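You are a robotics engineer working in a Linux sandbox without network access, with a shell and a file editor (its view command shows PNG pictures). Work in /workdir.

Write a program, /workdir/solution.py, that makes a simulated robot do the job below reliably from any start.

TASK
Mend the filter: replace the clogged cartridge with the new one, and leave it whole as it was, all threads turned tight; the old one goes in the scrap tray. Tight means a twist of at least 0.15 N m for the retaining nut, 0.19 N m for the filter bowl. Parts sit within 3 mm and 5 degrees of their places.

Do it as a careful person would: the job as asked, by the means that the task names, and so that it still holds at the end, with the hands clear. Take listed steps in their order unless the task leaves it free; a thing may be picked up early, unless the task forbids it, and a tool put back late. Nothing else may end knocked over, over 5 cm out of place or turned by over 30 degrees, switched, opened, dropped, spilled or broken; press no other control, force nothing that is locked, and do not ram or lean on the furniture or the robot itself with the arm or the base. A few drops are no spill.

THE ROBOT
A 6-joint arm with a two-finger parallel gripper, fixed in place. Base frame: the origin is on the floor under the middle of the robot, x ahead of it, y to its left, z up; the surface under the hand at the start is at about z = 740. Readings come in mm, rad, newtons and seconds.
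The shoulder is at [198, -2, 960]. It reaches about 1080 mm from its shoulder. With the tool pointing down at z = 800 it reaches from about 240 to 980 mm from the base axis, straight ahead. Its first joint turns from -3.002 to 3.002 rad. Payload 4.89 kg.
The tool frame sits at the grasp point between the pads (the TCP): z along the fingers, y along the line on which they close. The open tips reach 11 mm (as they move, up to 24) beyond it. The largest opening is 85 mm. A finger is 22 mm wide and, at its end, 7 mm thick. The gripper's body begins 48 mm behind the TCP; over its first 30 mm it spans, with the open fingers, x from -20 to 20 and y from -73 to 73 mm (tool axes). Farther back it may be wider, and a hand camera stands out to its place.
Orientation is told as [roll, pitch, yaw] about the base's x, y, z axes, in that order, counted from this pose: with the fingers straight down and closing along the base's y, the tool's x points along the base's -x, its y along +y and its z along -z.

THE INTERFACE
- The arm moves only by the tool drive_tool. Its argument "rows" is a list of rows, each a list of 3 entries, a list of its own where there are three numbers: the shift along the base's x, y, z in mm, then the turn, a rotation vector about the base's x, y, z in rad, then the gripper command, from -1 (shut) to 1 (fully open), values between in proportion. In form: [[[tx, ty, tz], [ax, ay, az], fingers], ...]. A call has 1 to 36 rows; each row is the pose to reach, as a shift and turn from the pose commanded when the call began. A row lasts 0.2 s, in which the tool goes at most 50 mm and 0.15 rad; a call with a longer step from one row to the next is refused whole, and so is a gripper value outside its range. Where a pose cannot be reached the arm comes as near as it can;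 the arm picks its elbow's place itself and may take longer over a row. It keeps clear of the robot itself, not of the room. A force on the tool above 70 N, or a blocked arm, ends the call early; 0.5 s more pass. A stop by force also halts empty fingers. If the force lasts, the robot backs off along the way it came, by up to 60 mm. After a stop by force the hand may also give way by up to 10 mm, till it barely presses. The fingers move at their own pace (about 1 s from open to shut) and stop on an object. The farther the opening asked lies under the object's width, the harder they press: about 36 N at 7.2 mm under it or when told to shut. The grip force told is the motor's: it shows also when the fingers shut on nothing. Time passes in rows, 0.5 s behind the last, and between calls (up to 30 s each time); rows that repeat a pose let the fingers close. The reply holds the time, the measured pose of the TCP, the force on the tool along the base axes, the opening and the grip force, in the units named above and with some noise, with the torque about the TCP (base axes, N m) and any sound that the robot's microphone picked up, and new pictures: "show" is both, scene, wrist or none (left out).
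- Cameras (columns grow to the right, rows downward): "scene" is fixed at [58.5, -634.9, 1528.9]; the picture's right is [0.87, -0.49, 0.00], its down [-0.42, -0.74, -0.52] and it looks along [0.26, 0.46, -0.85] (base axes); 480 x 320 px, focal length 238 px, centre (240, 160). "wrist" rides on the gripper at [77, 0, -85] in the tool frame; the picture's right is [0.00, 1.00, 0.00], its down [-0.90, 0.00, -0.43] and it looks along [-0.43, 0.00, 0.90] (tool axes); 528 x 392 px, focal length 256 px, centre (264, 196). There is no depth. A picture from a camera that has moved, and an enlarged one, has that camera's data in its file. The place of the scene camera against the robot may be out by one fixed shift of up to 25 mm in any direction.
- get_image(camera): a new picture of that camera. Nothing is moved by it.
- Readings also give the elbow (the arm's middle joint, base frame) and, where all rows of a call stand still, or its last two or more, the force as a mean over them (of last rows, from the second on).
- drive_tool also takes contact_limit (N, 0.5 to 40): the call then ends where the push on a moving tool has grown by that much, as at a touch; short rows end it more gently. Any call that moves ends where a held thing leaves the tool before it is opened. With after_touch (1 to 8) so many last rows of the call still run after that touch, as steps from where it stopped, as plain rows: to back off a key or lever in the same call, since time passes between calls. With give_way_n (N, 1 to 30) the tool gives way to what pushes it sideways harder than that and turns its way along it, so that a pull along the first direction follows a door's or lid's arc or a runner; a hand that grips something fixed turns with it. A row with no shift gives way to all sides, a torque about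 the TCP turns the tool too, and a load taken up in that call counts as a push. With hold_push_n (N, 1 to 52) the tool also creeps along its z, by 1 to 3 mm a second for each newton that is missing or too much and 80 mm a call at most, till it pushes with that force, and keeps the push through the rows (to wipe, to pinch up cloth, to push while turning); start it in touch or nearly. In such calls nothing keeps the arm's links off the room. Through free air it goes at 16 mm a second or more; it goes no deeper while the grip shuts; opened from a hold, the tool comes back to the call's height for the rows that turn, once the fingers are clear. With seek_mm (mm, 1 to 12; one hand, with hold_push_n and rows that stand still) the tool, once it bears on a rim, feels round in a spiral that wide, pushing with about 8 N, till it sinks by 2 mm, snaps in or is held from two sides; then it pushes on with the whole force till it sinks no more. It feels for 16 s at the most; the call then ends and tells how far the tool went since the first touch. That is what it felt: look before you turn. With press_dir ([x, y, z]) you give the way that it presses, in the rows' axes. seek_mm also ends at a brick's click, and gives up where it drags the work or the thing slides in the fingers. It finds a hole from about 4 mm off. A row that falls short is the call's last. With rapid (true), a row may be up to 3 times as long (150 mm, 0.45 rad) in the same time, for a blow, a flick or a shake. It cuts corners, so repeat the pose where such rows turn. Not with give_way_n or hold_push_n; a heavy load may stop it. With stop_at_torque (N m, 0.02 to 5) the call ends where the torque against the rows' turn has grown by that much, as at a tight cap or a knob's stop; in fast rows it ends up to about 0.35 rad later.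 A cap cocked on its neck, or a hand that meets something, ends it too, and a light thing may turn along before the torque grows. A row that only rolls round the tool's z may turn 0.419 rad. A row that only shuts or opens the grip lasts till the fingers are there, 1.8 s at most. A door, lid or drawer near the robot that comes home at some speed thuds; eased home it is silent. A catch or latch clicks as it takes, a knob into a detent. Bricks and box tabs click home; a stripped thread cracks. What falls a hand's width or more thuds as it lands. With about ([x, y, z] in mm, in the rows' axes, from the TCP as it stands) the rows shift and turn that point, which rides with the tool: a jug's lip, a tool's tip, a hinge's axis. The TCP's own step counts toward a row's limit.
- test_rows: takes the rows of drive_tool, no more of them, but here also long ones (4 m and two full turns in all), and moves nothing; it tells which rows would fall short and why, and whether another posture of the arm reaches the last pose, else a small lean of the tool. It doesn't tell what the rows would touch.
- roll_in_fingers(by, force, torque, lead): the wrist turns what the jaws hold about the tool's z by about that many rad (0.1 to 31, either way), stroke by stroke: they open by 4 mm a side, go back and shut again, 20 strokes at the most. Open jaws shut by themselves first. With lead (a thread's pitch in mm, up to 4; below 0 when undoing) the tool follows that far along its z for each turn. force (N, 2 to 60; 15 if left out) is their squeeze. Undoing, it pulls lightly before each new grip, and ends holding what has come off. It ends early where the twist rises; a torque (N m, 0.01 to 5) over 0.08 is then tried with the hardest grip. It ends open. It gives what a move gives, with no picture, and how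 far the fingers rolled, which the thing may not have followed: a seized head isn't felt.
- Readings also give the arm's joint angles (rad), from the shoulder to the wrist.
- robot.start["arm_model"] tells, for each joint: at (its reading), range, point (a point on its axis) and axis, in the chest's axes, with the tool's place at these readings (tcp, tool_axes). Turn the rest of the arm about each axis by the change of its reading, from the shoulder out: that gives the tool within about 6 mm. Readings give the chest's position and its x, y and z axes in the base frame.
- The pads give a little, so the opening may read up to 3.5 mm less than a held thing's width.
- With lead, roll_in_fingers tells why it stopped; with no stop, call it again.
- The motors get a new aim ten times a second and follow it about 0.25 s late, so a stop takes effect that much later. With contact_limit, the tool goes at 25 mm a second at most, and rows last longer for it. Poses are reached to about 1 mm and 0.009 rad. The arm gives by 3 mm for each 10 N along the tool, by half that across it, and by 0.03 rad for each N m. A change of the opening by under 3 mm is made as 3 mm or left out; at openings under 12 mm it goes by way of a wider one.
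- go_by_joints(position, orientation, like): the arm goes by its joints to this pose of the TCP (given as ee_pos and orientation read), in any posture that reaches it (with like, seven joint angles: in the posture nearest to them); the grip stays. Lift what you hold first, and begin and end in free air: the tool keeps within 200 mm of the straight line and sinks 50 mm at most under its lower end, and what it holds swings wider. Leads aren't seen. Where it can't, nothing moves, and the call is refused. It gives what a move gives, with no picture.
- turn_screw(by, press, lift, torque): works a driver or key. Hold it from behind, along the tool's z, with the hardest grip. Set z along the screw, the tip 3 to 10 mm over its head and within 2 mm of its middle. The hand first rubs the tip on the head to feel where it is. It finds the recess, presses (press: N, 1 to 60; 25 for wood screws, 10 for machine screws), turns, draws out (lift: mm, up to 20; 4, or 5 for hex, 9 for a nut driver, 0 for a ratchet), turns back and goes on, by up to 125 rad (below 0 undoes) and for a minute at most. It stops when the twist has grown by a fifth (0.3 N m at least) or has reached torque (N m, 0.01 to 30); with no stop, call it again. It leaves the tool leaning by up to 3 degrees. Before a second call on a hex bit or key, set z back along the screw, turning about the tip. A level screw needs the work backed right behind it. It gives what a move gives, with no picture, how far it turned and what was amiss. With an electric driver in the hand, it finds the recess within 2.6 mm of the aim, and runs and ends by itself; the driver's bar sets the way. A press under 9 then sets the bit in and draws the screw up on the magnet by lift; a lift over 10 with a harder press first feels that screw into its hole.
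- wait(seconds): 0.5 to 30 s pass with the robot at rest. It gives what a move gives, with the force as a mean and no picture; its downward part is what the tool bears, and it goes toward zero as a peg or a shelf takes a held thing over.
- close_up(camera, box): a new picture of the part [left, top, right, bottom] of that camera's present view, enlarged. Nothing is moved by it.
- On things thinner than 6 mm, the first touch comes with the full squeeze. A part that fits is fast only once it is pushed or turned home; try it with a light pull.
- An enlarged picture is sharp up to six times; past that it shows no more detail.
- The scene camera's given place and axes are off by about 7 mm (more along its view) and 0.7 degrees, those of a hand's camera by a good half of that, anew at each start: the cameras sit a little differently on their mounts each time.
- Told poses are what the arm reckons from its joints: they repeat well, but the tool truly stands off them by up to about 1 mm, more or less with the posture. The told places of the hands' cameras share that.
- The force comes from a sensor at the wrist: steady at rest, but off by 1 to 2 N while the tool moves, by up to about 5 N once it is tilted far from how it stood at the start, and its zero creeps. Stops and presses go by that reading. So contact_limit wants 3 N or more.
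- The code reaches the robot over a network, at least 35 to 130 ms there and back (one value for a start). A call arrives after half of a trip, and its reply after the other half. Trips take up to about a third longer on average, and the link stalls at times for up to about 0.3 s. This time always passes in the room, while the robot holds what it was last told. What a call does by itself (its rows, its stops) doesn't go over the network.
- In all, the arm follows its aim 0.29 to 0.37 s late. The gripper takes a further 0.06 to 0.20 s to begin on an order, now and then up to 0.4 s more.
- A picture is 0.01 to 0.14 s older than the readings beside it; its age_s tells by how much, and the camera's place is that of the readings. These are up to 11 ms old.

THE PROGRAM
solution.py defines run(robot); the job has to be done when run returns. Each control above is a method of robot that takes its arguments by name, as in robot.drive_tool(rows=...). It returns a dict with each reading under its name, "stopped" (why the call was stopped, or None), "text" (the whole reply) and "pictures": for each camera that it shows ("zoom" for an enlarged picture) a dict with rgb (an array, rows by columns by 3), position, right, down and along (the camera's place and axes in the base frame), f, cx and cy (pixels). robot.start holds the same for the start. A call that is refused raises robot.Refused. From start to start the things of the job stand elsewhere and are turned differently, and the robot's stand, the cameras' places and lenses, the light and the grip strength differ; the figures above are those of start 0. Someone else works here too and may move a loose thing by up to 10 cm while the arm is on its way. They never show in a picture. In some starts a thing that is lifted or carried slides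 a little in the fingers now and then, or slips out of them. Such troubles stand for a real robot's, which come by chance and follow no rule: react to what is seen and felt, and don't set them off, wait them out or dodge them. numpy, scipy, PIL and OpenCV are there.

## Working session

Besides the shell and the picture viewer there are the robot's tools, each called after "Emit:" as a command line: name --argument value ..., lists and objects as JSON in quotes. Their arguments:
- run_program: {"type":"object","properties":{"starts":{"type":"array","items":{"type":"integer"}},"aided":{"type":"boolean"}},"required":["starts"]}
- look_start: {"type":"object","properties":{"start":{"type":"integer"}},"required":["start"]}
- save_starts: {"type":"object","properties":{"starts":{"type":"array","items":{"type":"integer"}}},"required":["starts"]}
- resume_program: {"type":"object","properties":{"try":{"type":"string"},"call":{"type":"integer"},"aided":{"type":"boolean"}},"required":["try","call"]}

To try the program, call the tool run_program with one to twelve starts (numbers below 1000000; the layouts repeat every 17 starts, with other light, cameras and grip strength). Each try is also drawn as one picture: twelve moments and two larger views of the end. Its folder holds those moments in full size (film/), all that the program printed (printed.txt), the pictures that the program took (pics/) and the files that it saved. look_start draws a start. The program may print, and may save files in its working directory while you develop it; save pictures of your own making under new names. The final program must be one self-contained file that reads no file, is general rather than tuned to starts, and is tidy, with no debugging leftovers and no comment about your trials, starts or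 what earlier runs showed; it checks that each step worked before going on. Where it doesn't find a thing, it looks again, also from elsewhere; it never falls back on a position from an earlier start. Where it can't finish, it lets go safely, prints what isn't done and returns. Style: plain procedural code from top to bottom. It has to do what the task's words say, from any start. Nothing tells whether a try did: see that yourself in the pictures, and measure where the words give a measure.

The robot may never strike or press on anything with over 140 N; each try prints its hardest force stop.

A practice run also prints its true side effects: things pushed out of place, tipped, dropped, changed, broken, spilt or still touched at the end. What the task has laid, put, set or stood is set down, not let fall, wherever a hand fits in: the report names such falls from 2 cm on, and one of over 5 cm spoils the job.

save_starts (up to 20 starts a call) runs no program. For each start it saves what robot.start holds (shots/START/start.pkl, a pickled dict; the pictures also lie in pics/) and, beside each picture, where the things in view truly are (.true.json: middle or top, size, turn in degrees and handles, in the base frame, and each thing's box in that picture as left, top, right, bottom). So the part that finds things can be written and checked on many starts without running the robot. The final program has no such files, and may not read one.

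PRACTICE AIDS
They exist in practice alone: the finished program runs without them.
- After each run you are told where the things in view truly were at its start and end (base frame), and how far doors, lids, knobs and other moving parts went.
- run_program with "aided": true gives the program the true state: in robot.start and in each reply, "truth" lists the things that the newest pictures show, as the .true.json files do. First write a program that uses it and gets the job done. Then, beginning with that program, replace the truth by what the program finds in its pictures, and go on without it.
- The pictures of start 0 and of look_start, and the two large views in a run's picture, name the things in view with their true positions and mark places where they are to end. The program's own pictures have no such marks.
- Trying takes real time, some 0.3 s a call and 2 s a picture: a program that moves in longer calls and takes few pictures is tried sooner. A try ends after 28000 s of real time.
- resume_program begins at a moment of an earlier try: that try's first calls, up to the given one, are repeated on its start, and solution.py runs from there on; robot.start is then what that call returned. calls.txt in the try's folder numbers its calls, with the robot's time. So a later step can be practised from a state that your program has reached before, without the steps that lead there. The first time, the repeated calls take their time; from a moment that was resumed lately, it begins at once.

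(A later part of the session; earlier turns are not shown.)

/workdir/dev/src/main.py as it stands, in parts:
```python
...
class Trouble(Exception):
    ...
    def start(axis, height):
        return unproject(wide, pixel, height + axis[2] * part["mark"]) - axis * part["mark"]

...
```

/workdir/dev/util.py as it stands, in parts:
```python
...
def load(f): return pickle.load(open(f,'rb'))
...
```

```bash
cd /workdir; sed -n 480,1000p dev/src/main.py
```

```text
    if any(see_tray(view) for view in views):
        clutter &= apart(cells, world["tray"].mean(0)) > 110
    clutter = cv2.morphologyEx(clutter.astype(np.uint8), cv2.MORPH_OPEN, np.ones((15, 15), np.uint8))
    world.update(cells=cells, clutter=distance_transform_edt(clutter) * CELL)
    find("new cartridge", views)
    if "tray" not in world:
        find_tray()


def in_reach(point):
    """Whether the arm gets to a point from the filter without passing over unknown things."""
    line = np.linspace(world["filter"][:2], point[:2], 60)
    depth = sample(world["clutter"], (line - world["cells"][0, 0, :2]) / CELL)
    return 330 < apart(point, [0, 0]) < 990 and apart(point, world["filter"]) < MAP_REACH and depth.max() < 20


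def obstacles(but=None):
    """What the hand has to keep clear of, as upright cylinders: x, y, radius and height."""
    x, y, _ = world["filter"]
    stack = (26, BOWL_TOP) if "bowl" in world["fitted"] else (17, STUD_TOP + 6)
    found = [(x, y, 72, 8), (x, y, 42, 52), (x, y, *stack)]
    for name, (foot, axis) in world["loose"].items():
        part = PARTS[name]
        if name != but and abs(axis[2]) > 0.7:
            found.append((*foot[:2], part["radius"], part["height"]))
        elif name != but:
            found += [(*(foot + axis * part["height"] * k)[:2], part["radius"], 2 * part["radius"]) for k in (0.1, 0.5, 0.9)]
    for corner, following in zip(world["tray"], np.roll(world["tray"], 1, 0)):
        found += [(*point, 3, 25) for point in np.linspace(corner, following, 14)]
    border = world["cells"][(world["clutter"] > 0) & (world["clutter"] < 1.2 * CELL)][::2]
    return np.array(found + [(*point[:2], 0, 265) for point in border])


def hand_room(pose, opening, things):
    """The least gap between the hand, taken as a set of balls, and the obstacles."""
    half = opening / 2
    balls = [(77, 0, -92, 24), (45, 0, -100, 20), (0, 0, -70, 24), (0, 0, -110, 42), (0, 0, -170, 45), (0, 0, -250, 70)]
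    for side in (-1, 1):
        balls += [(x, side * (half + 4), z, 5) for x in (-7, 7) for z in (18, 5, -10)]
        balls += [(0, side * (half + 12), -22, 13), (0, side * (half + 18), -42, 15), (0, side * (half / 2 + 32), -65, 21)]
    balls = np.array(balls, float)
    centres = pose[:3] + balls[:, :3] @ tool_axes(*pose[3:]).T
    beside = np.maximum(apart(centres[:, None], things) - things[:, 2], 0)
    over = np.maximum(centres[:, 2:] - world["table"] - things[:, 3], 0)
    return (np.hypot(beside, over) - balls[:, 3:]).min()


def roomiest_yaw(place, opening, name, yaws=None):
    """The yaw, close to the usual one if it can be, at which the hand has room at a place."""
    usual = bearing(place)
    yaws = usual + np.arange(-2.6, 2.3, 0.2) if yaws is None else yaws
    things = obstacles(name)
    return max(yaws, key=lambda yaw: min(hand_room(np.array([*place, yaw, 0]), opening, things), 22) - 2 * abs(yaw - usual))


def free_spots(name):
    """Spots for a part on the table, the best first: close to the filter, with room all round."""
    spots = world["cells"][::4, ::4].reshape(-1, 3)
    radius = apart(spots, [0, 0])
    spots = spots[(radius > 450) & (radius < 860) & (apart(spots, world["tray"].mean(0)) > 100)]
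    things = obstacles(name)
    wanted = np.select([things[:, 3] > 200, things[:, 3] > 60], [140, 90], 65)
    lack = np.maximum(wanted - apart(spots[:, None], things) + things[:, 2], 0).max(1)
    cost = apart(spots, world["filter"]) + 0.3 * apart(spots, [0, 0]) + 6 * lack
    return [spot for spot in spots[np.argsort(cost)[:400]] if in_reach(spot)]


# ---------------------------------------------------------------- finding the parts

def patches(view, name):
    """The pixels at which the view shows a patch of about the part's colour and size."""
    part = PARTS[name]
    full = 110 if name == "bowl" else 2 * part["radius"] * max(part["height"], 1.5 * part["radius"])
    found = []
    for _, pixel, area in blobs(view, name):
        point = unproject(view, pixel, part["radius"])
        size = area * ((point - view["eye"]) @ view["axes"][:, 2] / view["f"]) ** 2
        if 0.15 * full < size < 4 * full:
            found.append(pixel)
    return found


def shows_colour(view, name, foot, axis):
    """Whether the part's colour is seen where it should be for this pose."""
    part = PARTS[name]
    shape = dict(drums=part["drums"][1:], rims=[]) if name == "bowl" else part
    hull = cv2.convexHull(np.int32(project(view, outline(shape, foot, axis, view["eye"])[0])))
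    inside = cv2.fillConvexPoly(np.zeros(view["rgb"].shape[:2], np.uint8), hull, 1) > 0
    return inside.any() and colour_mask(view, name)[inside].mean() > 0.15


def resting_pose(wide, pixel, name):
    """Tries each way in which the part can rest with its coloured spot at a pixel. Returns the best, or None."""
    part = PARTS[name]
    standing = [(UP, 0)] + ([] if name == "bowl" or part is CARTRIDGE else [(-UP, part["height"])])
    lying = [(heading(angle), part["radius"]) for angle in np.arange(0, 2 * np.pi, np.pi / 6)]

    def start(axis, height):
        return unproject(wide, pixel, height + axis[2] * part["mark"]) - axis * part["mark"]

    results = []
    for poses, turns in ((standing, ()), (lying, [UP])):
        feet = [start(*pose) for pose in poses]
        ends = np.vstack([[foot, foot + axis * part["height"]] for foot, (axis, _) in zip(feet, poses)])
        spread = part["height"] / 4 if poses is standing else apart(ends, ends.mean(0)).max()
        view = look_closely(ends.mean(0), spread + part["radius"] + 12)
        for foot, (axis, _) in zip(feet, poses):
            share, foot, axis = fit(view, name, foot, axis, np.eye(3)[:2], turns, blurs=(16, 8, 4, 2, 1))
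            if share > 0.55 and shows_colour(view, name, foot, axis):
                results.append((share, foot, axis))
        if results and max(result[0] for result in results) > 0.76:
            break
    return max(results, key=lambda result: result[0])[1:] if results else None


def examine(name, point):
    """Looks for a part from over a point, and notes how it rests."""
    arm["opening"] = 85
    travel(point, height=max(safe_height(), PARTS[name]["height"] + 100))
    view = look()
    pixels = sorted(patches(view, name), key=lambda pixel: apart(unproject(view, pixel, PARTS[name]["mark"]), point))
    for pixel in pixels[:2]:
        seen = unproject(view, pixel, PARTS[name]["mark"])
        pose = resting_pose(view, pixel, name) if apart(seen, point) < 70 else None
        if pose and in_reach(pose[0]):
            world["loose"][name] = pose
            return True
    return False


def overviews(last):
    """Views from high up: first over a place, then all round the filter, from two sides."""
    for swing in (0, 1.2):
        for point in [last] + survey_points(world["filter"]):
            arm["opening"] = 85
            travel(point, bearing(point) + swing, SURVEY_HEIGHT)
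            yield look()


def find(name, views=()):
    """Finds a part on the table, where it was last or elsewhere."""
    last = middle_of(name) if name in world["loose"] else world["lost at"]
    if name in world["loose"] and examine(name, last):
        return
    for source in (views, overviews(last)):
        for view in source:
            points = [unproject(view, pixel, PARTS[name]["radius"]) for pixel in patches(view, name)]
            points = sorted(filter(in_reach, points), key=lambda point: (apart(point, world["filter"]) < 80, apart(point, last)))
            if any(examine(name, point) for point in points[:3]):
                return
    raise Trouble(f"the {name} is nowhere to be seen")


def find_tray():
    if not any(see_tray(view) for view in overviews(world["tray"].mean(0) if "tray" in world else world["filter"])):
        raise Trouble("the scrap tray is nowhere to be seen")


def height_on_filter(name):
    """Looks at the filter. Returns how far over its seat the part is, or None if it is not on there."""
    part = PARTS[name]
    arm["opening"] = 85
    travel(world["filter"], height=max(safe_height(), part["seat"] + part["height"] + 50))
    seat = above(world["filter"], part["seat"])
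    view = look_closely(seat + UP * 0.6 * part["height"], part["radius"] + part["height"] / 4 + 12)
    share, foot, _ = max((fit(view, name, seat + UP * lift, UP, [UP], blurs=(4, 2, 1)) for lift in (0, part["thread"] + 2)),
                         key=lambda result: result[0])
    lift = foot[2] - seat[2]
    return lift if share > 0.55 and -3 < lift < part["thread"] + 5 and shows_colour(view, name, foot, UP) else None


def offset_from_grip(name):
    """How far to the side an upright part is seen from its proper place between the fingers; None if it is not seen."""
    part = PARTS[name]
    pose, axes = measured()
    foot = pose[:3] + axes[:, 2] * part["grip"]
    view = look_closely(foot + UP * 0.65 * part["height"], part["radius"] + part["height"] / 5 + 8)
    share, seen, _ = fit(view, name, foot, -axes[:, 2], axes.T[:2], blurs=(16, 8, 4, 2, 1))
    return (seen - foot) * [1, 1, 0] if share > 0.4 and shows_colour(view, name, seen, UP) else None


# ---------------------------------------------------------------- handling parts on the table

def pick_up(name):
    """Grips a part from above as it rests on the table."""
    part = PARTS[name]
    foot, axis = world["loose"][name]
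    upright, lying = axis[2] > 0.7, abs(axis[2]) < 0.7
    width = part["width"] if upright else 2 * part["radius"]
    hang = max(26.5, part["radius"] + 6) if lying else part["grip"]
    place = above(middle_of(name), hang)
    across = [wrapped(bearing(axis) + half, bearing(place) - 0.2) for half in (0, np.pi)] if lying else None
    arm["opening"] = opening = 2 * part["radius"] + 18
    travel(place, roomiest_yaw(place, opening, name, across))
    if feel_down(hang, step=6) is not None:
        raise Trouble(f"something is in the way of the {name}")
    if upright:
        offset = offset_from_grip(name)
        if offset is None or np.linalg.norm(offset) > 6:
            raise Trouble(f"the {name} is no longer where it was")
        move(measured()[0][:3] * [1, 1, 0] + offset + place[2] * UP)
        settle()
    close_on(name, width, hang)
    del world["loose"][name]
    world["lost at"] = place


def set_down(spot, yaw, floor=0):
    """Carries the held part over a spot and lowers it till it touches."""
    travel(spot, yaw)
    expected = floor + arm["hang"]
    touch = feel_down(expected + 12, step=6)
    if touch is None:
        touch = feel_down(expected - 14)
    if touch is None or touch > expected + 18:
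        rise()
        return False
    let_go()
    rise()
    return True


def park(name):
    """Stands the held part on a free spot of the table."""
    tried = []
    for spot in free_spots(name):
        if len(tried) < 4 and all(apart(spot, other) > 70 for other in tried):
            tried.append(spot)
            if set_down(spot, roomiest_yaw(above(spot, arm["hang"]), arm["width"] + 16, name)):
                world["loose"][name] = (above(spot, 0), UP)
                return
    raise Trouble(f"there is no free spot for the {name}")


def stand_up(name):
    raise Trouble(f"the {name} is not upright")


# ---------------------------------------------------------------- threads

def stroke(name, lift, sense, turn=0.13, **limits):
    """Grips a threaded part that is `lift` over its seat and turns it once, following the thread.

    A sense of 1 undoes it and -1 does it up. Returns the angle turned and whether a limit ended the turn.
    """
    part = PARTS[name]
    usual = bearing(world["filter"])
    place = above(world["filter"], part["seat"] + lift + part["grip"])
    move(place, usual - 1.35 * sense, 0.0)
    settle()
    arm["rest"] = arm["reading"]["force"][2]
    close_on(name, part["width"], part["grip"])
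    if sense < 0:
        move(place - 0.6 * UP)
    start = measured()[0][3]
    stopped = move(arm["pose"][:3] + UP * sense * part["pitch"] * 2.7 / (2 * np.pi), usual + 1.35 * sense, turn=turn, **limits)
    return abs(measured()[0][3] - start), stopped


def unscrew(name, lift):
    """Turns a part till a light pull lifts it. It is then left in the fingers."""
    part = PARTS[name]
    for _ in range(int(2 * np.pi * part["thread"] / part["pitch"] / 2.7) + 9):
        angle, _ = stroke(name, lift, 1)
        lift = min(lift + angle * part["pitch"] / (2 * np.pi), part["thread"])
        place = arm["pose"][:3]
        for pull in (1.8, 3.6):
            move(place + pull * UP)
            if arm["rest"] - arm["reading"]["force"][2] > 3:
                break
        else:
            return
        move(place)
        let_go(12)
    raise Trouble(f"the {name} does not come off its thread")


def screw_down(name, lift):
    """Turns a part down till the twist holds on a fresh grip too, then gives it a last snug turn."""
    part = PARTS[name]
    per_rad = part["pitch"] / (2 * np.pi)
    check, final = part["tight"]
    stopped = False
    for _ in range(int(part["thread"] / per_rad / 2.7) + 9):
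        slowly = stopped or lift < 4.5 * per_rad
        held_before = stopped
        angle, stopped = stroke(name, max(lift, 0), -1, 0.05 if slowly else 0.13, stop_at_torque=check)
        let_go(12)
        lift -= angle * per_rad
        if held_before and stopped and angle < 0.4:
            stroke(name, max(lift, 0), -1, 0.04, stop_at_torque=final)
            let_go(12)
            return
    raise Trouble(f"the {name} does not get tight")


# ---------------------------------------------------------------- the job

def take_off(name, lift):
    """Grips a part on the filter, frees it and lifts it clear."""
    part = PARTS[name]
    arm["opening"] = 2 * part["radius"] + 14
    travel(world["filter"])
    if feel_down(part["seat"] + lift + part["grip"], step=5) is not None:
        raise Trouble(f"something is in the way of the {name}")
    if part["thread"]:
        unscrew(name, lift)
    else:
        settle()
        close_on(name, part["width"], part["grip"])
    world["lost at"] = world["filter"]
    move(above(world["filter"], safe_height()), step=5)
    world["fitted"].discard(name)


def put_on(name):
    """Lowers the held part onto the filter and lets go of it there. Returns how far over its seat it is."""
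    part = PARTS[name]
    rest = part["seat"] + part["thread"] + part["grip"]
    travel(world["filter"])
    move(above(world["filter"], (BOWL_TOP if name == "guard" else STUD_TOP + 6 * (name == "bowl")) + 4 + part["grip"]))
    settle()
    offset = offset_from_grip(name)
    touch = feel_down(rest + 8, force=6, step=4)
    if touch is None:
        touch = feel_down(rest - 6, force=6)
    if touch is None or abs(touch - rest) > 3:
        rise()
        park(name)
        raise Trouble(f"the {name} did not go onto the filter")
    let_go(12)
    world["fitted"].add(name)


def scrap(name):
    """Stands the held cartridge in the middle of the tray."""
    travel(world["tray"].mean(0), height=215)
    if not see_tray(look()):
        find_tray()
    spot = world["tray"].mean(0)
    if not set_down(spot, roomiest_yaw(above(spot, 4 + arm["hang"]), arm["width"] + 16, name), floor=4):
        park(name)
        raise Trouble("something is in the way in the tray")
    world["loose"][name] = (above(spot, 0), UP)


def in_tray(name):
    """Looks whether a part is inside the tray's rim."""
    arm["opening"] = 85
    travel(world["tray"].mean(0), height=215)
    view = look()
    if not see_tray(view):
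        find_tray()
        travel(world["tray"].mean(0), height=215)
        view = look()
    points = [unproject(view, pixel, 20) for pixel in patches(view, name)]
    return any(cv2.pointPolygonTest(world["tray"], tuple(point[:2]), True) > 12 for point in points)


def strip(name):
    """One try at getting a part off the filter: onto the table, or into the tray if it is the old cartridge."""
    lift = None if name in world["loose"] else height_on_filter(name)
    if lift is not None:
        take_off(name, float(np.clip(lift, 0, PARTS[name]["thread"])))
    else:
        world["fitted"].discard(name)
        if name == "old cartridge" and in_tray(name):
            return
        find(name)
        if name != "old cartridge":
            return
        pick_up(name)
    if name != "old cartridge":
        park(name)
        find(name)
        return
    scrap(name)
    if not in_tray(name):
        raise Trouble("the old cartridge is not in the tray")


def build(name):
    """One try at getting a part from the table onto its seat, and tight if it has a thread."""
    part = PARTS[name]
    lift = None if name in world["loose"] else height_on_filter(name)
    if lift is None:
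        world["fitted"].discard(name)
        find(name)
        stand_up(name) if world["loose"][name][1][2] < 0.7 else None
        pick_up(name)
        put_on(name)
        lift = part["thread"]
    world["fitted"].add(name)
    if part["thread"]:
        screw_down(name, float(np.clip(lift, 0, part["thread"])))
    lift = height_on_filter(name)
    if lift is None or lift > 2.5:
        raise Trouble(f"the {name} is not on its seat")


def keep_trying(step, name):
    for tries_left in range(6, -1, -1):
        try:
            return step(name)
        except Trouble as trouble:
            if not tries_left or arm["holds"]:
                raise
            print(f"Trying again: {trouble}.")
            rise()


def withdraw():
    """Sets down whatever is still held and takes the hand well clear."""
    if arm["holds"]:
        feel_down(20, step=3)
        let_go()
    rise(SURVEY_HEIGHT - 50)
    set_fingers(85)


def run(robot):
    arm.update(robot=robot, reading=robot.start, pose=np.zeros(5), opening=85, holds=None)
    arm["pose"], arm["axes"] = measured()
    lens = view_of(robot.start["pictures"]["wrist"], np.zeros(6))
    arm["lens"] = dict(lens, eye=(lens["eye"] - arm["pose"][:3]) @ arm["axes"], axes=arm["axes"].T @ lens["axes"])
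    world.clear()
    world.update(table=ROUGH_TABLE, correction=np.zeros(6), grey=np.full(3, 110.0), loose={},
                 fitted={"guard", "bowl", "nut", "baffle", "old cartridge"})
    to_do = [(strip, name) for name in ("guard", "bowl", "nut", "baffle", "old cartridge")]
    to_do += [(build, name) for name in ("new cartridge", "baffle", "nut", "bowl", "guard")]
    try:
        pictures = find_filter()
        measure_filter()
        world["lost at"] = world["filter"]
        map_table(pictures)
        while to_do:
            keep_trying(*to_do[0])
            to_do.pop(0)
        print("The filter has its new cartridge and is whole and tight; the old one is in the tray.")
    except (Trouble, robot.Refused) as trouble:
        left = ", ".join(f"{'taking off' if step is strip else 'fitting'} the {name}" for step, name in to_do)
        print(f"Stopped because {trouble}. Not done: {left}.")
    withdraw()
```

```bash
cd /workdir; cat dev/src/devtail.py; cat dev/src/x_capture.py; cat dev/util.py; ls dev dev/src runs
```

```text
# ======== development only ========
import pickle, time, traceback
LOG = open('log.txt', 'w')
def log(*a): print(*a, file=LOG, flush=True)
np.set_printoptions(precision=2, suppress=True, linewidth=200)
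TRUE = {'guard': 'bowl guard', 'bowl': 'filter bowl', 'nut': 'retaining nut', 'baffle': 'baffle', 'old cartridge': 'clogged cartridge', 'new cartridge': 'cartridge'}
DEV = dict(n=0, depth=0, truth={})
class Spy:
    def __init__(s, r): s.r = r; s.start = r.start; s.Refused = r.Refused
    def __getattr__(s, k):
        f = getattr(s.r, k)
        def g(**kw):
            r = f(**kw); DEV['n'] += 1
            pad = f"{DEV['n']:4d} " + '  ' * DEV['depth']
            if r.get('pictures'):
                pic = list(r['pictures'].values())[0]
                pickle.dump(dict(pic=pic, truth=r.get('truth'), world={a: b for a, b in world.items() if a not in ('cells', 'clutter')},
                                 r={a: b for a, b in arm['reading'].items() if a != 'pictures'}, holds=arm['holds']), open(f"p{DEV['n']:04d}.pkl", 'wb'))
                log(pad + k, kw.get('box', ''))
            elif 'ee_pos' in r:
                rows = kw.get('rows', [])
                log(pad + f"{k[:5]} n{len(rows)} t{r['time']} p{r['ee_pos']} o{r['orientation']} F{r['force']} Tz{r['ft_torque'][2]} w{r['grip_width']} g{r['grasp_force']}",
                    {a: b for a, b in kw.items() if a != 'rows'} or '', (r['stopped'] or '')[:70], [l for l in r['text'].split('\n') if 'sound' in l or 'hear' in l] or '')
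            for t in r.get('truth') or []:
                if 'centre' in t:
                    key = (tuple(t['centre']), t['tilt'])
                    held = arm['holds'] and TRUE[arm['holds']] == t['name']
                    if held and 'ee_pos' in arm['reading']:
                        rr = r if 'ee_pos' in r else arm['reading']
                        A = Rotation.from_euler('xyz', rr['orientation']).as_matrix() @ FINGERS_DOWN
                        rel = (np.array(t['centre']) - rr['ee_pos']) @ A
                        p = PARTS[arm['holds']]; rel[2] -= p['grip'] - p['height'] / 2
                        if abs(rel).max() > 1.8 or t['tilt'] > 1: log(pad + '   HELD', t['name'], rel, 'tilt', t['tilt'])
                    elif DEV['truth'].get(t['name']) != key:
                        log(pad + '   TRUTH', t['name'], t['centre'], 'yaw', t['yaw'], 'tilt', t['tilt'])
                    DEV['truth'][t['name']] = key
            return r
        return g
def short(v):
    if isinstance(v, dict): return 'view'
    if isinstance(v, (list, tuple)): return '(' + ','.join(short(x) for x in v[:4]) + ')'
    if isinstance(v, (float, np.floating)): return f'{v:.2f}'
    return str(v)[:60]
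def traced(name, quiet=False):
    f = globals()[name]
    def g(*a, **kw):
        pad = '     ' + '  ' * DEV['depth']
        if not quiet: log(pad + '> ' + name, ' '.join(short(x) for x in a))
        DEV['depth'] += 1
        try: r = f(*a, **kw)
        except Exception as e:
            log(pad + '! ' + name, repr(e)); raise
        finally: DEV['depth'] -= 1
        if r is not None: log(pad + '< ' + name, short(a[1]) if name == 'fit' else '', short(r))
        if name == 'solve_camera': log(pad + 'CAL', world['filter'], world['correction'][:3], np.degrees(world['correction'][3:]))
        if name == 'map_table': pickle.dump(world, open('world.pkl', 'wb'))
        return r
    globals()[name] = g
for _n in ('find_filter survey measure_filter solve_camera map_table find examine resting_pose find_tray height_on_filter offset_from_grip pick_up set_down park '
           'stand_up quarter_turn stroke unscrew screw_down take_off put_on scrap in_tray strip build withdraw').split():
    if _n in globals(): traced(_n)
for _n in 'fit guard_sightings see_tray shows_colour roomiest_yaw feel_down'.split():
    if _n in globals(): traced(_n, True)
_run = run
def run(robot):
    t0 = time.process_time()
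    try: _run(Spy(robot))
    except Exception: print(traceback.format_exc()[-1200:])
    print('calls', DEV['n'], 'cpu', round(time.process_time() - t0))

def settle(): pass
_put_on = put_on
def put_on(name):
    part = PARTS[name]
    rest = part["seat"] + part["thread"] + part["grip"]
    travel(world["filter"])
    high = (BOWL_TOP if name == "guard" else STUD_TOP + 6 * (name == "bowl")) + 4 + part["grip"]
    move(above(world["filter"], high))
    off = offset_from_grip(name)
    out = f'{name} inhand {off[:2] if off is not None else None}:'
    a = bearing(world["filter"])
    for d, ang in ((1, 0), (1.5, 1.57), (2, 3.14), (3, -1.57), (4, 0)):
        move(above(world["filter"] + d * heading(a + ang), high))
        m = apart(measured()[0], world["filter"])
        t = feel_down(rest - 5, force=6, step=3)
        out += f' {m:.1f}:{-99 if t is None else t - rest:.1f}'
        if t is not None and t - rest > 3 and d >= 2:
            s = send([(np.zeros(3), np.zeros(3))] * 3, hold_push_n=8, seek_mm=5)
            arm["pose"], arm["axes"] = measured()
            log(arm['reading']['text'][:400])
            out += f'(seek {arm["pose"][2] - world["table"] - rest:.1f} xy {apart(arm["pose"], world["filter"]):.1f})'
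        move(above(arm["pose"], high), step=5)
    print(out, 'after', offset_from_grip(name))
    _put_on(name)
    if name == 'guard':
        print(height_on_filter(name))
        travel(world["filter"]); set_fingers(30)
        for f in (4, 12, 25, 4):
            print(f, feel_down(150, force=f, step=1) - TIP_REACH - 142, end=' ')
            move(above(arm["pose"], 172))
import pickle, numpy as np, cv2
from PIL import Image
np.set_printoptions(precision=2,suppress=True,linewidth=170)
def load(f): return pickle.load(open(f,'rb'))
def sheet(ims,out='/tmp/m.png',cols=4,scale=0.8):
    ims=[np.dstack([i]*3) if i.ndim==2 else i for i in ims]
    ims=[np.pad(i[:392,:528],((0,max(0,392-i.shape[0])),(0,max(0,528-i.shape[1])),(0,0))) for i in ims]
    while len(ims)%cols: ims.append(ims[0]*0)
    M=np.vstack([np.hstack(ims[r:r+cols]) for r in range(0,len(ims),cols)])
    Image.fromarray(M).resize((int(M.shape[1]*scale),int(M.shape[0]*scale)),Image.LANCZOS).save(out)
def draw(E,view,part,foot,axis,im=None,col=(0,255,0)):
    im=view['rgb'].copy() if im is None else im
    for u,v in E.project(view,E.outline(part,foot,axis,view['eye'])[0]):
        if abs(u)<5000 and abs(v)<5000: cv2.circle(im,(int(round(u)),int(round(v))),1,col,-1)
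    return im
dev:
base.py
build.sh
eye.py
fix010.pkl
mont.py
src
t_bowl.py
t_cal.py
t_col.py
t_dim.py
t_hand.py
t_near.py
t_on.py
t_plain.py
t_rough.py
util.py
vis.py

dev/src:
devtail.py
main.py
x_capture.py

runs:
002_start10
003_start10
004_start10
005_start10
006_start10
007_start10
008_start10
009_start10
010_start0
010_start1
010_start2
010_start3
010_start5
010_start6
011_start1
012_start1
013_start10
014_start10
015_start10
016_start1
016_start10
017_start1
017_start2
```

```bash
cd /workdir; ls runs/017_start1 | grep -v pkl; cat runs/017_start1/printed.txt; cat runs/017_start2/printed.txt; grep -n "heard\|sound" runs/016_start1/log.txt | cut -c1-260; tail -60 runs/016_start1/log.txt | cut -c1-220
```

```text
calls.txt
film
film.png
log.txt
pics
printed.txt
solution.py
new cartridge inhand [-0.05  0.69]: 1.3:2.2 1.5:2.4 2.0:1.9 3.6:4.3(seek -0.1 xy 0.4) 4.2:5.2(seek -0.0 xy 0.7) after [ 0.08  0.95 -0.  ]
Trying again: the new cartridge is not on its seat.
Trying again: the arm was stopped (stopped in row 8: the force on the tool passed its limit at 76 N (the readings are from after the stop); the commanded pose is now the measured one).
baffle inhand [ 2.79 -2.71]: 1.2:21.6 2.9:21.4 3.2:-0.4 3.1:21.4(seek -0.3 xy 4.0) 4.5:21.3(seek -0.3 xy 3.4) after [ 2.63 -3.21  0.  ]
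Trying again: the baffle did not go onto the filter.
baffle inhand [0.63 0.05]: 1.3:21.0 2.1:21.5 1.8:20.4(seek -0.3 xy 0.7) 2.5:21.3(seek -0.5 xy 0.7) 4.6:21.3(seek -0.7 xy 0.4) after [ 1.6  -0.97 -0.  ]
Trying again: the baffle did not go onto the filter.
baffle inhand [ 1.27 -0.77]: 1.4:22.0 1.7:21.2 2.2:-0.0 2.3:22.0(seek -0.0 xy 1.7) 4.5:21.8(seek -0.2 xy 1.4) after [ 1.05 -0.74  0.  ]
Trying again: the baffle did not go onto the filter.
baffle inhand [ 0.72 -0.25]: 1.1:22.5 1.7:22.3 1.9:0.4 2.7:22.2(seek 0.3 xy 1.2) 3.6:22.1(seek 0.3 xy 0.6) after [ 0.97 -0.2   0.  ]
Trying again: the baffle did not go onto the filter.
baffle inhand [0.5  0.17]: 1.3:22.0 1.9:22.3 1.7:22.2(seek 0.4 xy 0.8) 2.7:22.2(seek 0.1 xy 0.7) 4.2:22.4(seek 0.1 xy 0.6) after [0.52 0.24 0.  ]
Trying again: the baffle did not go onto the filter.
baffle inhand [ 0.6  -0.36]: 1.5:22.2 1.2:21.0 1.2:0.2 2.8:22.0(seek 0.1 xy 0.7) 4.5:22.0(seek -0.0 xy 0.0) after [ 0.56  0.18 -0.  ]
Trying again: the baffle is not on its seat.
Stopped because the baffle is nowhere to be seen. Not done: fitting the baffle, fitting the nut, fitting the bowl, fitting the guard.
calls 639 cpu 36
Stopped because the arm was stopped (stopped in row 7: the force on the tool passed its limit at 75 N (the readings are from after the stop); the commanded pose is now the measured one). Not done: taking off the bowl, taking off the nut, taking off the baffle, taking off the old cartridge, fitting the new cartridge, fitting the baffle, fitting the nut, fitting the bowl, fitting the guard.
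calls 73 cpu 8
123:  45     drive n24 t80.4 p[469.9, -700.5, 978.5] o[0.0, 0.003, -0.979] F[0.0, 0.0, -0.4] Tz-0.01 w50.5 g26.5   ['heard: pop']
       < height_on_filter  0.19
     > build guard
       > find guard
         > examine guard [ 369.98 -599.85  785.7 ]
 624       drive n6 t1326.9 p[369.4, -600.1, 939.8] o[0.0, -0.004, -1.003] F[0.7, 0.1, 0.3] Tz-0.03 w84.7 g0.0   
 625       drive n3 t1328.2 p[369.4, -600.2, 931.8] o[0.0, -0.004, -1.005] F[0.6, 0.2, 0.6] Tz-0.03 w84.7 g0.0   
 626       get_image 
           > resting_pose view [262.81 173.71] guard
 627         close_up [176, 108, 349, 237]
             < fit guard (0.91,[ 369.86 -599.85  739.7 ],[0. 0. 1.])
             < shows_colour  True
             < fit guard (0.65,[ 369.98 -599.97  831.7 ],[ 0.  0. -1.])
             < shows_colour  True
           < resting_pose  ([ 369.86 -599.85  739.7 ],[0. 0. 1.])
         < examine  True
       > pick_up guard
         < roomiest_yaw  -1.02
 628     drive n3 t1330.5 p[369.4, -600.2, 931.9] o[0.0, -0.004, -1.005] F[0.6, 0.1, 0.6] Tz-0.03 w68.7 g0.0   
 629     drive n3 t1331.9 p[369.3, -600.3, 929.6] o[0.0, -0.004, -1.005] F[0.7, 0.0, 0.9] Tz-0.02 w68.7 g0.1   
 630       drive n22 t1337.6 p[369.2, -600.0, 814.9] o[0.0, -0.004, -1.005] F[0.5, -0.8, 0.5] Tz-0.03 w68.7 g0.0 {'contact_limit': 4}  
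         > offset_from_grip guard
 631       close_up [111, 143, 410, 365]
           < fit guard (0.92,[ 369.95 -599.49  739.9 ],[-0.  0.  1.])
           < shows_colour  True
         < offset_from_grip  [ 0.59  0.77 -0.  ]
 632     drive n3 t1339.3 p[369.2, -599.9, 814.9] o[0.0, -0.004, -1.005] F[0.4, -0.5, 0.7] Tz-0.02 w68.7 g0.1   
 633     drive n3 t1340.7 p[369.2, -598.7, 813.9] o[0.0, -0.003, -1.014] F[0.7, -0.1, 0.8] Tz-0.03 w68.7 g0.0   
 634     drive n3 t1342.0 p[370.4, -599.1, 814.9] o[-0.002, 0.009, -1.023] F[1.1, -0.4, 0.1] Tz-0.03 w68.7 g0.1   
 635     drive n3 t1343.4 p[370.3, -599.0, 815.0] o[0.0, -0.004, -1.014] F[0.9, 0.1, 0.2] Tz-0.03 w68.7 g0.0   
 636     drive n3 t1344.7 p[369.1, -599.9, 815.0] o[0.003, 0.001, -1.021] F[1.5, 0.2, 0.2] Tz-0.03 w68.7 g0.1   
 637     drive n3 t1346.5 p[369.1, -599.8, 815.1] o[0.005, 0.001, -1.021] F[1.0, 0.5, 2.6] Tz-0.02 w50.5 g26.6   
       > put_on guard
 638     drive n13 t1349.8 p[369.2, -599.4, 978.6] o[0.005, 0.001, -1.021] F[0.7, 0.3, -0.5] Tz-0.03 w50.5 g26.4   
 639     drive n8 t1352.1 p[469.4, -700.0, 978.4] o[0.005, 0.0, -0.983] F[0.4, 0.3, 0.1] Tz-0.02 w50.5 g26.6   
 640     drive n3 t1353.5 p[469.4, -700.0, 969.2] o[0.005, 0.0, -0.983] F[0.4, 0.1, 0.4] Tz-0.02 w50.5 g26.3   
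 641     drive n3 t1354.8 p[470.6, -700.0, 967.9] o[-0.002, 0.003, -0.974] F[0.3, -0.2, 0.5] Tz-0.03 w50.5 g26.2   
 642     drive n3 t1356.2 p[470.5, -699.7, 968.8] o[-0.002, 0.005, -0.983] F[0.4, -0.2, 0.1] Tz-0.01 w50.5 g26.3   
 643     drive n3 t1357.5 p[469.3, -699.7, 968.6] o[0.0, -0.007, -0.982] F[0.7, -0.1, 0.6] Tz-0.02 w50.5 g26.9   
 644     drive n3 t1358.8 p[470.2, -700.3, 968.5] o[0.005, 0.0, -0.974] F[0.8, -0.1, -0.1] Tz-0.02 w50.5 g26.6   
         > offset_from_grip guard
 645       close_up [112, 143, 411, 365]
           < fit guard (0.94,[ 470.77 -699.18  893.5 ],[-0. -0.  1.])
           < shows_colour  True
         < offset_from_grip  [0.26 0.91 0.  ]
 646       drive n24 t1364.7 p[469.9, -700.2, 876.4] o[0.005, 0.0, -0.974] F[0.8, -0.2, -0.3] Tz-0.04 w50.5 g26.5 {'contact_limit': 6}  
 647       drive n3 t1366.1 p[470.1, -700.5, 872.5] o[0.005, 0.0, -0.974] F[0.7, -0.4, 0.2] Tz-0.03 w50.5 g26.4 {'contact_limit': 6}  
 648       drive n10 t1368.2 p[469.8, -700.1, 866.4] o[0.005, 0.0, -0.974] F[0.6, -0.4, 1.4] Tz-0.01 w50.5 g27.0 {'contact_limit': 6} stopped in row 8: the force on the tool changed by as much as was aske 
         < feel_down  126.70
 649     drive n3 t1369.8 p[469.8, -700.2, 866.4] o[0.005, 0.0, -0.974] F[0.7, -0.5, 0.5] Tz-0.01 w62.9 g0.0   
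       > height_on_filter guard
 650     drive n4 t1371.3 p[470.2, -700.3, 931.4] o[0.005, 0.0, -0.974] F[1.2, -0.1, 0.0] Tz-0.03 w85.3 g0.1   
 651     drive n3 t1372.6 p[470.2, -700.3, 931.3] o[0.005, 0.0, -0.974] F[0.9, -0.5, 0.0] Tz-0.03 w85.3 g0.0   
 652     close_up [148, 106, 375, 274]
         < fit guard (0.90,[ 470.1  -699.91  791.22],[0. 0. 1.])
         < fit guard (0.90,[ 470.1  -699.91  791.22],[0. 0. 1.])
         < shows_colour  True
       < height_on_filter  1.52
     > withdraw 
 653   drive n6 t1374.9 p[470.4, -700.5, 1049.2] o[0.005, 0.0, -0.974] F[0.3, 0.0, 0.0] Tz-0.01 w85.3 g0.1   
 654   drive n3 t1376.3 p[470.4, -700.5, 1049.1] o[0.005, 0.0, -0.974] F[0.2, -0.1, -0.2] Tz-0.02 w85.3 g0.1   
```

```bash
cd /workdir; tail -5 runs/016_start1/calls.txt | cut -c1-250; wc -l runs/016_start1/calls.txt; python3 - <<'E'
import pickle,glob
f=sorted(glob.glob('runs/016_start1/p0*.pkl'))[-1]
d=pickle.load(open(f,'rb'))
print(f)
for k,v in d['r'].items():
    if k!='truth': print(k,repr(v)[:700])
print(d['truth'])
E
```

```text
650 1371.3 s drive_tool
651 1372.6 s drive_tool
652 1372.7 s close_up
653 1374.9 s drive_tool
654 1376.3 s drive_tool
654 runs/016_start1/calls.txt
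runs/016_start1/p0652.pkl
stopped None
text "time: 1372.6\nee_pos: [470.2, -700.3, 931.3]\norientation: [0.005, 0.0, -0.974]\nforce: [0.9, -0.5, 0.0]\nmean force: [1.03, -0.32, -0.15]\nft_torque: [0.06, 0.09, -0.03]\ngrip_width: 85.3\ngrasp_force: 0.0\njoint angles: [-1.208, 0.836, 0.0, 0.92, 1.754, 1.566, -0.234]\nelbow: [178.1, -292.1, 1245.0]\njoints allow a turn about the tool's z of: [3.142, -2.793]\nchest position: [-0.0, -0.2, 960.1]\nchest axes: [[1.0, 0.0, 0.0], [0.0, 1.0, 0.0], [0.0, 0.0, 1.0]]"
time 1372.6
ee_pos [470.2, -700.3, 931.3]
orientation [0.005, 0.0, -0.974]
force [0.9, -0.5, 0.0]
mean force [1.03, -0.32, -0.15]
ft_torque [0.06, 0.09, -0.03]
grip_width 85.3
grasp_force 0.0
joint angles [-1.208, 0.836, 0.0, 0.92, 1.754, 1.566, -0.234]
elbow [178.1, -292.1, 1245.0]
joints allow a turn about the tool's z of [3.142, -2.793]
chest position [-0.0, -0.2, 960.1]
chest axes [[1.0, 0.0, 0.0], [0.0, 1.0, 0.0], [0.0, 0.0, 1.0]]
[{'name': 'cartridge', 'centre': [470.0, -700.0, 824.0], 'size': [27.0, 27.0, 34.0], 'yaw': 80.0, 'tilt': 0, 'foot_top_z': [807.0, 841.0]}, {'name': 'baffle', 'centre': [470.0, -700.0, 846.0], 'size': [33.0, 33.0, 11.0], 'yaw': -173.0, 'tilt': 0, 'foot_top_z': [841.0, 852.0]}, {'name': 'retaining nut', 'centre': [470.0, -700.0, 860.0], 'size': [23.0, 23.0, 17.0], 'yaw': 79.0, 'tilt': 0, 'foot_top_z': [852.0, 869.0]}, {'name': 'filter bowl', 'centre': [470.0, -700.0, 840.0], 'size': [44.0, 44.0, 100.0], 'yaw': 131.0, 'tilt': 0, 'foot_top_z': [790.0, 890.0]}, {'name': 'bowl guard', 'centre': [470.0, -700.0, 837.0], 'size': [51.0, 51.0, 92.0], 'yaw': -179.0, 'tilt': 0, 'foot_top_z': [791.0, 883.0]}, {'name': 'clogged cartridge', 'centre': [265.0, -734.0, 761.0], 'size': [27.0, 27.0, 34.0], 'yaw': 166.0, 'tilt': 0, 'foot_top_z': [744.0, 778.0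]}, {'name': 'scrap tray', 'top': [264.0, -734.0, 744.0], 'size': [124.0, 94.0], 'yaw': -178.0}, {'name': 'scrap tray', 'centre': [264.0, -734.0, 752.0], 'size': [130.0, 100.0, 25.0], 'yaw': -178.0, 'tilt': 0, 'foot_top_z': [740.0, 765.0]}, {'name': 'leaflet', 'centre': [402.0, -1014.0, 873.0], 'size': [420.0, 193.0, 265.0], 'yaw': -180.0, 'tilt': 0, 'foot_top_z': [740.0, 1005.0]}]
```

```bash
cd /workdir; cat > solution.py <<'E'
import numpy as np
def run(robot):
    Z=[0,0,0]
    def go(dz,w,step=35,**kw):
        n=int(abs(dz)/step)+1
        rows=[[[0,0,dz*(i+1)/n],Z,w/42.5-1] for i in range(n)]+[[[0,0,dz],Z,w/42.5-1]]*2
        r=robot.drive_tool(rows=rows,**kw)
        print(r['ee_pos'],r['force'],(r['stopped'] or '')[:40],{k:v for k,v in r.items() if 'hear' in k or 'sound' in k},[l for l in r['text'].split('\n') if 'hear' in l])
        return r
    r=go(920-robot.start['ee_pos'][2],30)
    r=go(0,30)
    for f in (4,10,15,20,25,30,35,4):
        r=go(-25,30,1,contact_limit=f)
        r=go(915-r['ee_pos'][2],30)
    r=go(100,85)
    robot.get_image(camera='wrist')
E
ls start0/pics shots/1/pics
```

```text
shots/1/pics:
000_scene.json
000_scene.png
000_scene.true.json
000_wrist.json
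000_wrist.png
000_wrist.true.json

start0/pics:
000_scene.json
000_scene.png
000_wrist.json
000_wrist.png
```

Emit:
resume_program --try "016_start1" --call 654 --aided true

```text
start 1: the program ran to its end; ended at 1431 s after 20 calls; force stops 0; side effects: none; picture: runs/018_start1/film.png
truly, at the start (base frame, mm): cartridge middle [257.0, -619.0, 757.0], turned 70.0 degrees; filter bowl middle [470.0, -700.0, 840.0], turned 180.0 degrees; bowl guard middle [470.0, -700.0, 836.0], turned -180.0 degrees; scrap tray top [264.0, -734.0, 744.0], turned -178.0 degrees
truly, at the end (base frame, mm): retaining nut middle [470.0, -700.0, 860.0], turned 79.0 degrees; filter bowl middle [470.0, -700.0, 840.0], turned 131.0 degrees; bowl guard middle [470.0, -700.0, 836.0], turned -179.0 degrees; clogged cartridge middle [265.0, -734.0, 761.0], turned 166.0 degrees; scrap tray top [264.0, -734.0, 744.0], turned -178.0 degrees; scrap tray middle [264.0, -734.0, 752.0], turned -178.0 degrees; leaflet middle [402.0, -1014.0, 873.0], turned -180.0 degrees
[470.6, -700.6, 920.2] [0.8, -0.7, 0.9]  {} []
[470.6, -700.6, 920.2] [0.7, -0.6, 0.9]  {} []
[470.4, -700.9, 906.2] [0.6, 0.0, 1.4] stopped in row 19: the force on the tool {} []
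[470.2, -700.1, 914.9] [0.4, -0.6, -0.1]  {} []
[470.0, -700.2, 906.4] [0.8, 0.2, 1.9] stopped in row 17: the force on the tool {} []
[470.0, -700.0, 914.5] [0.5, 0.1, 0.0]  {} []
[470.2, -700.4, 906.3] [1.0, 0.4, 1.8] stopped in row 19: the force on the tool {} []
[470.3, -700.5, 914.7] [0.9, -0.2, -0.2]  {} []
[470.1, -700.5, 905.2] [0.6, -0.9, 1.6] stopped in row 22: the force on the tool {'heard': 'snap'} ['heard: snap']
[470.0, -700.4, 915.1] [0.9, -0.4, 0.1]  {} []
[470.3, -700.8, 905.4] [0.9, -0.5, 3.8] stopped in row 27: the force on the tool {} []
[469.8, -700.9, 913.3] [0.8, -0.5, -0.1]  {} []
[469.5, -701.8, 905.6] [-0.1, -1.1, 4.8] stopped in row 27: the force on the tool {} []
[470.1, -701.3, 913.4] [0.6, 0.0, -0.1]  {} []
[470.1, -701.9, 904.8] [-1.1, 4.9, 29.3]  {} []
[469.9, -702.0, 905.0] [-0.4, 2.0, 11.7]  {} []
[470.2, -701.8, 905.3] [1.3, 0.8, 2.1] stopped in row 4: the force on the tool  {} []
[470.0, -701.6, 914.1] [0.8, -0.3, 0.0]  {} []
[470.1, -701.4, 1014.0] [0.5, -0.1, 0.1]  {} []
```

```bash
cd /workdir; python3 - <<'E'
import json,glob,numpy as np,pickle
for s in range(17):
    T={}
    for f in glob.glob(f'shots/{s}/pics/*.true.json'):
        d=json.load(open(f)); d=d if isinstance(d,list) else d.get('things',d)
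        for t in d:
            if 'centre' in t: T[t['name']]=t
    st=pickle.load(open(f'shots/{s}/start.pkl','rb'))
    o=f"{s} ee{np.round(st['ee_pos'])} chest{np.round(st['chest position'])}"
    for n in ('bowl guard','cartridge','scrap tray','leaflet'):
        if n in T: c=T[n]['centre']; o+=f" | {n[:5]} {c[0]:.0f},{c[1]:.0f} r{np.hypot(*c[:2]):.0f} y{T[n]['yaw']:.0f}"
    print(o, [k for k in T if k not in ('bowl guard','cartridge','scrap tray','leaflet','filter bowl')])
E
```

```text
0 ee[ 188. -493. 1125.] chest[ -0.  -0. 960.] | bowl  620,-650 r898 y180 | cartr 485,-663 r821 y47 | scrap 333,-592 r679 y154 []
1 ee[ 231. -425. 1073.] chest[ -0.  -0. 960.] | bowl  470,-700 r843 y-180 | cartr 257,-619 r670 y70 []
2 ee[ 360. -451. 1114.] chest[ -0.   0. 960.] | bowl  470,-700 r843 y180 | cartr 389,-553 r676 y143 []
3 ee[ -29. -560. 1094.] chest[ -0.  -0. 960.] | bowl  620,-650 r898 y180 | cartr 438,-584 r730 y170 []
4 ee[ 314. -296. 1098.] chest[ -0.  -0. 960.] | bowl  520,-700 r872 y180 | cartr 351,-665 r752 y-132 ['clogged cartridge']
5 ee[ 234.  469. 1088.] chest[  0.   0. 960.] | bowl  600,470 r762 y-90 | cartr 536,321 r625 y111 []
6 ee[ 502.  276. 1134.] chest[  0.  -0. 960.] | bowl  600,570 r828 y-90 | cartr 480,388 r617 y-19 | scrap 618,234 r661 y17 []
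7 ee[  76. -593. 1106.] chest[  0.  -0. 960.] | bowl  520,-650 r832 y180 | cartr 414,-685 r800 y143 | scrap 276,-503 r574 y-175 []
8 ee[-110. -768. 1024.] chest[ -0.   0. 960.] | bowl  570,-650 r865 y180 | cartr 380,-724 r818 y-69 []
9 ee[ 266.  405. 1113.] chest[  0.  -0. 960.] | bowl  600,470 r762 y-90 | cartr 602,162 r623 y-29 []
10 ee[ 423.  403. 1084.] chest[ -0.   0. 960.] | bowl  600,470 r762 y-90 | cartr 569,335 r660 y138 []
11 ee[-189. -752. 1046.] chest[ -0.   0. 960.] | bowl  470,-650 r802 y180 | cartr 398,-544 r674 y-18 ['solenoid valve', 'blanking block']
12 ee[ 414.  280. 1053.] chest[  0.  -0. 960.] | bowl  600,470 r762 y-90 | cartr 513,273 r581 y53 | scrap 641,176 r665 y-94 []
13 ee[ 143.  488. 1073.] chest[ -0.  -0. 960.] | bowl  600,570 r828 y-90 | cartr 697,608 r925 y-81 []
14 ee[ 367. -385. 1079.] chest[ -0.   0. 960.] | bowl  520,-700 r872 y180 | cartr 348,-585 r681 y100 ['clogged cartridge']
15 ee[ 187. -478. 1133.] chest[ -0.   0. 960.] | bowl  420,-650 r774 y180 | cartr 190,-738 r762 y-51 | scrap 238,-574 r621 y111 []
16 ee[ 496. -291. 1092.] chest[  0.  -0. 960.] | bowl  520,-750 r913 y180 | cartr 342,-791 r862 y-145 []
```

View /workdir/runs/016_start1/film.png

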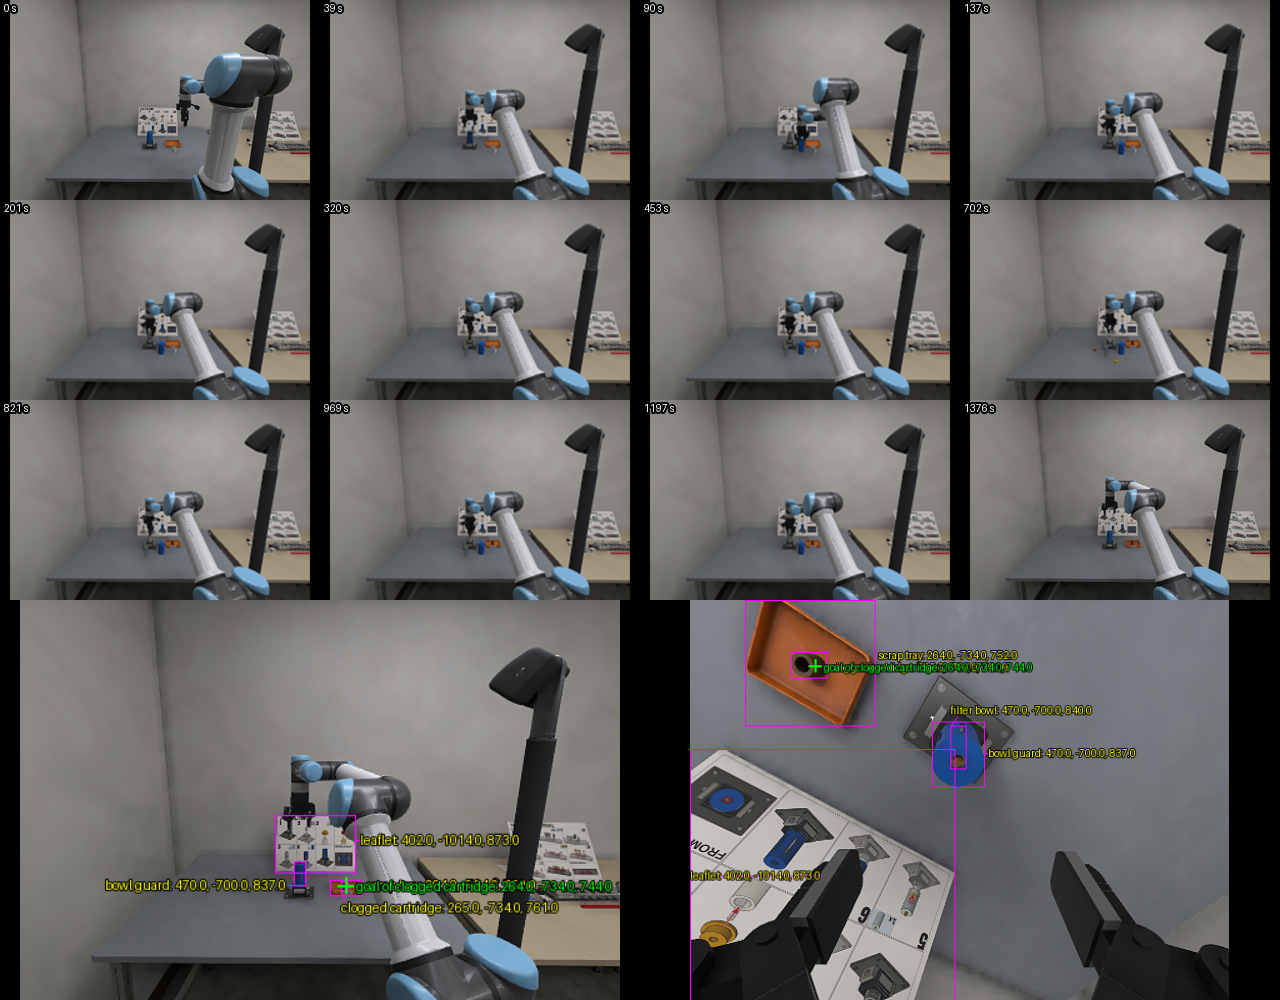

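```bash
cd /workdir; grep -n -A8 "> height_on_filter" runs/017_start1/log.txt | grep -v "drive" | cut -c1-140 | head -80
```

```text
104:       > height_on_filter guard
107-  34     close_up [148, 106, 374, 274]
108-         < fit guard (0.94,[ 470.08 -699.8   789.78],[0. 0. 1.])
109-         < fit guard (0.94,[ 470.08 -699.8   789.77],[0. 0. 1.])
110-         < shows_colour  True
111-       < height_on_filter  -0.22
112-       > take_off guard 0.00
--
144:       > height_on_filter bowl
147-  53     close_up [153, 108, 371, 270]
148-         < fit bowl (0.89,[ 470.08 -699.8   790.27],[0. 0. 1.])
149-         < fit bowl (0.89,[ 470.08 -699.8   790.27],[0. 0. 1.])
150-         < shows_colour  True
151-       < height_on_filter  0.27
152-       > take_off bowl 0.27
--
230:       > height_on_filter nut
233- 107     close_up [201, 165, 322, 255]
234-         < fit nut (0.75,[ 470.08 -699.8   851.2 ],[0. 0. 1.])
235-         < fit nut (0.75,[ 470.08 -699.8   851.2 ],[0. 0. 1.])
236-         < shows_colour  True
237-       < height_on_filter  -0.80
238-       > take_off nut 0.00
--
384:       > height_on_filter baffle
386- 209     close_up [195, 157, 328, 257]
387-         < fit baffle (0.77,[ 470.08 -699.8   840.57],[0. 0. 1.])
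388-         < fit baffle (0.77,[ 470.08 -699.8   840.57],[0. 0. 1.])
389-         < shows_colour  True
390-       < height_on_filter  -0.43
391-       > take_off baffle 0.00
--
419:       > height_on_filter old cartridge
421- 223     close_up [197, 145, 327, 242]
422-         < fit old cartridge (0.85,[ 470.08 -699.8   806.91],[0. 0. 1.])
423-         < fit old cartridge (0.85,[ 470.08 -699.8   806.9 ],[0. 0. 1.])
424-         < shows_colour  True
425-       < height_on_filter  -0.09
426-       > take_off old cartridge 0.00
--
548:       > height_on_filter new cartridge
551- 280     close_up [198, 145, 327, 242]
552-         < fit new cartridge (0.50,[ 470.08 -699.8   806.67],[0. 0. 1.])
553-         < fit new cartridge (0.50,[ 470.08 -699.8   806.67],[0. 0. 1.])
554-     ! build Trouble('the new cartridge is not on its seat')
555-     > build new cartridge
556:       > height_on_filter new cartridge
558- 282     close_up [198, 145, 327, 242]
559-         < fit new cartridge (0.53,[ 470.08 -699.8   806.57],[0. 0. 1.])
560-         < fit new cartridge (0.53,[ 470.08 -699.8   806.57],[0. 0. 1.])
561-       > find new cartridge
564- 285     get_image 
--
629:       > height_on_filter new cartridge
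631- 316     close_up [195, 149, 324, 245]
632-         < fit new cartridge (0.69,[ 470.08 -699.8   806.6 ],[0. 0. 1.])
633-         < fit new cartridge (0.69,[ 470.08 -699.8   806.6 ],[0. 0. 1.])
634-         < shows_colour  True
635-       < height_on_filter  -0.40
636:       > height_on_filter new cartridge
638- 318     close_up [195, 149, 324, 244]
639-         < fit new cartridge (0.67,[ 470.08 -699.8   806.6 ],[0. 0. 1.])
640-         < fit new cartridge (0.67,[ 470.08 -699.8   806.6 ],[0. 0. 1.])
641-         < shows_colour  True
642-       < height_on_filter  -0.40
643-     > build baffle
644-       > find baffle
--
1358:       > height_on_filter baffle
1361- 571     close_up [195, 157, 329, 257]
1362-         < fit baffle (0.46,[ 470.08 -699.8   840.78],[0. 0. 1.])
1363-         < fit baffle (0.46,[ 470.08 -699.8   840.78],[0. 0. 1.])
1364-     ! build Trouble('the baffle is not on its seat')
1365-     > build baffle
1366:       > height_on_filter baffle
1368- 573     close_up [195, 157, 329, 257]
1369-         < fit baffle (0.47,[ 470.08 -699.8   840.79],[0. 0. 1.])
1370-         < fit baffle (0.47,[ 470.08 -699.8   840.79],[0. 0. 1.])
1371-       > find baffle
1374- 576     get_image 
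```

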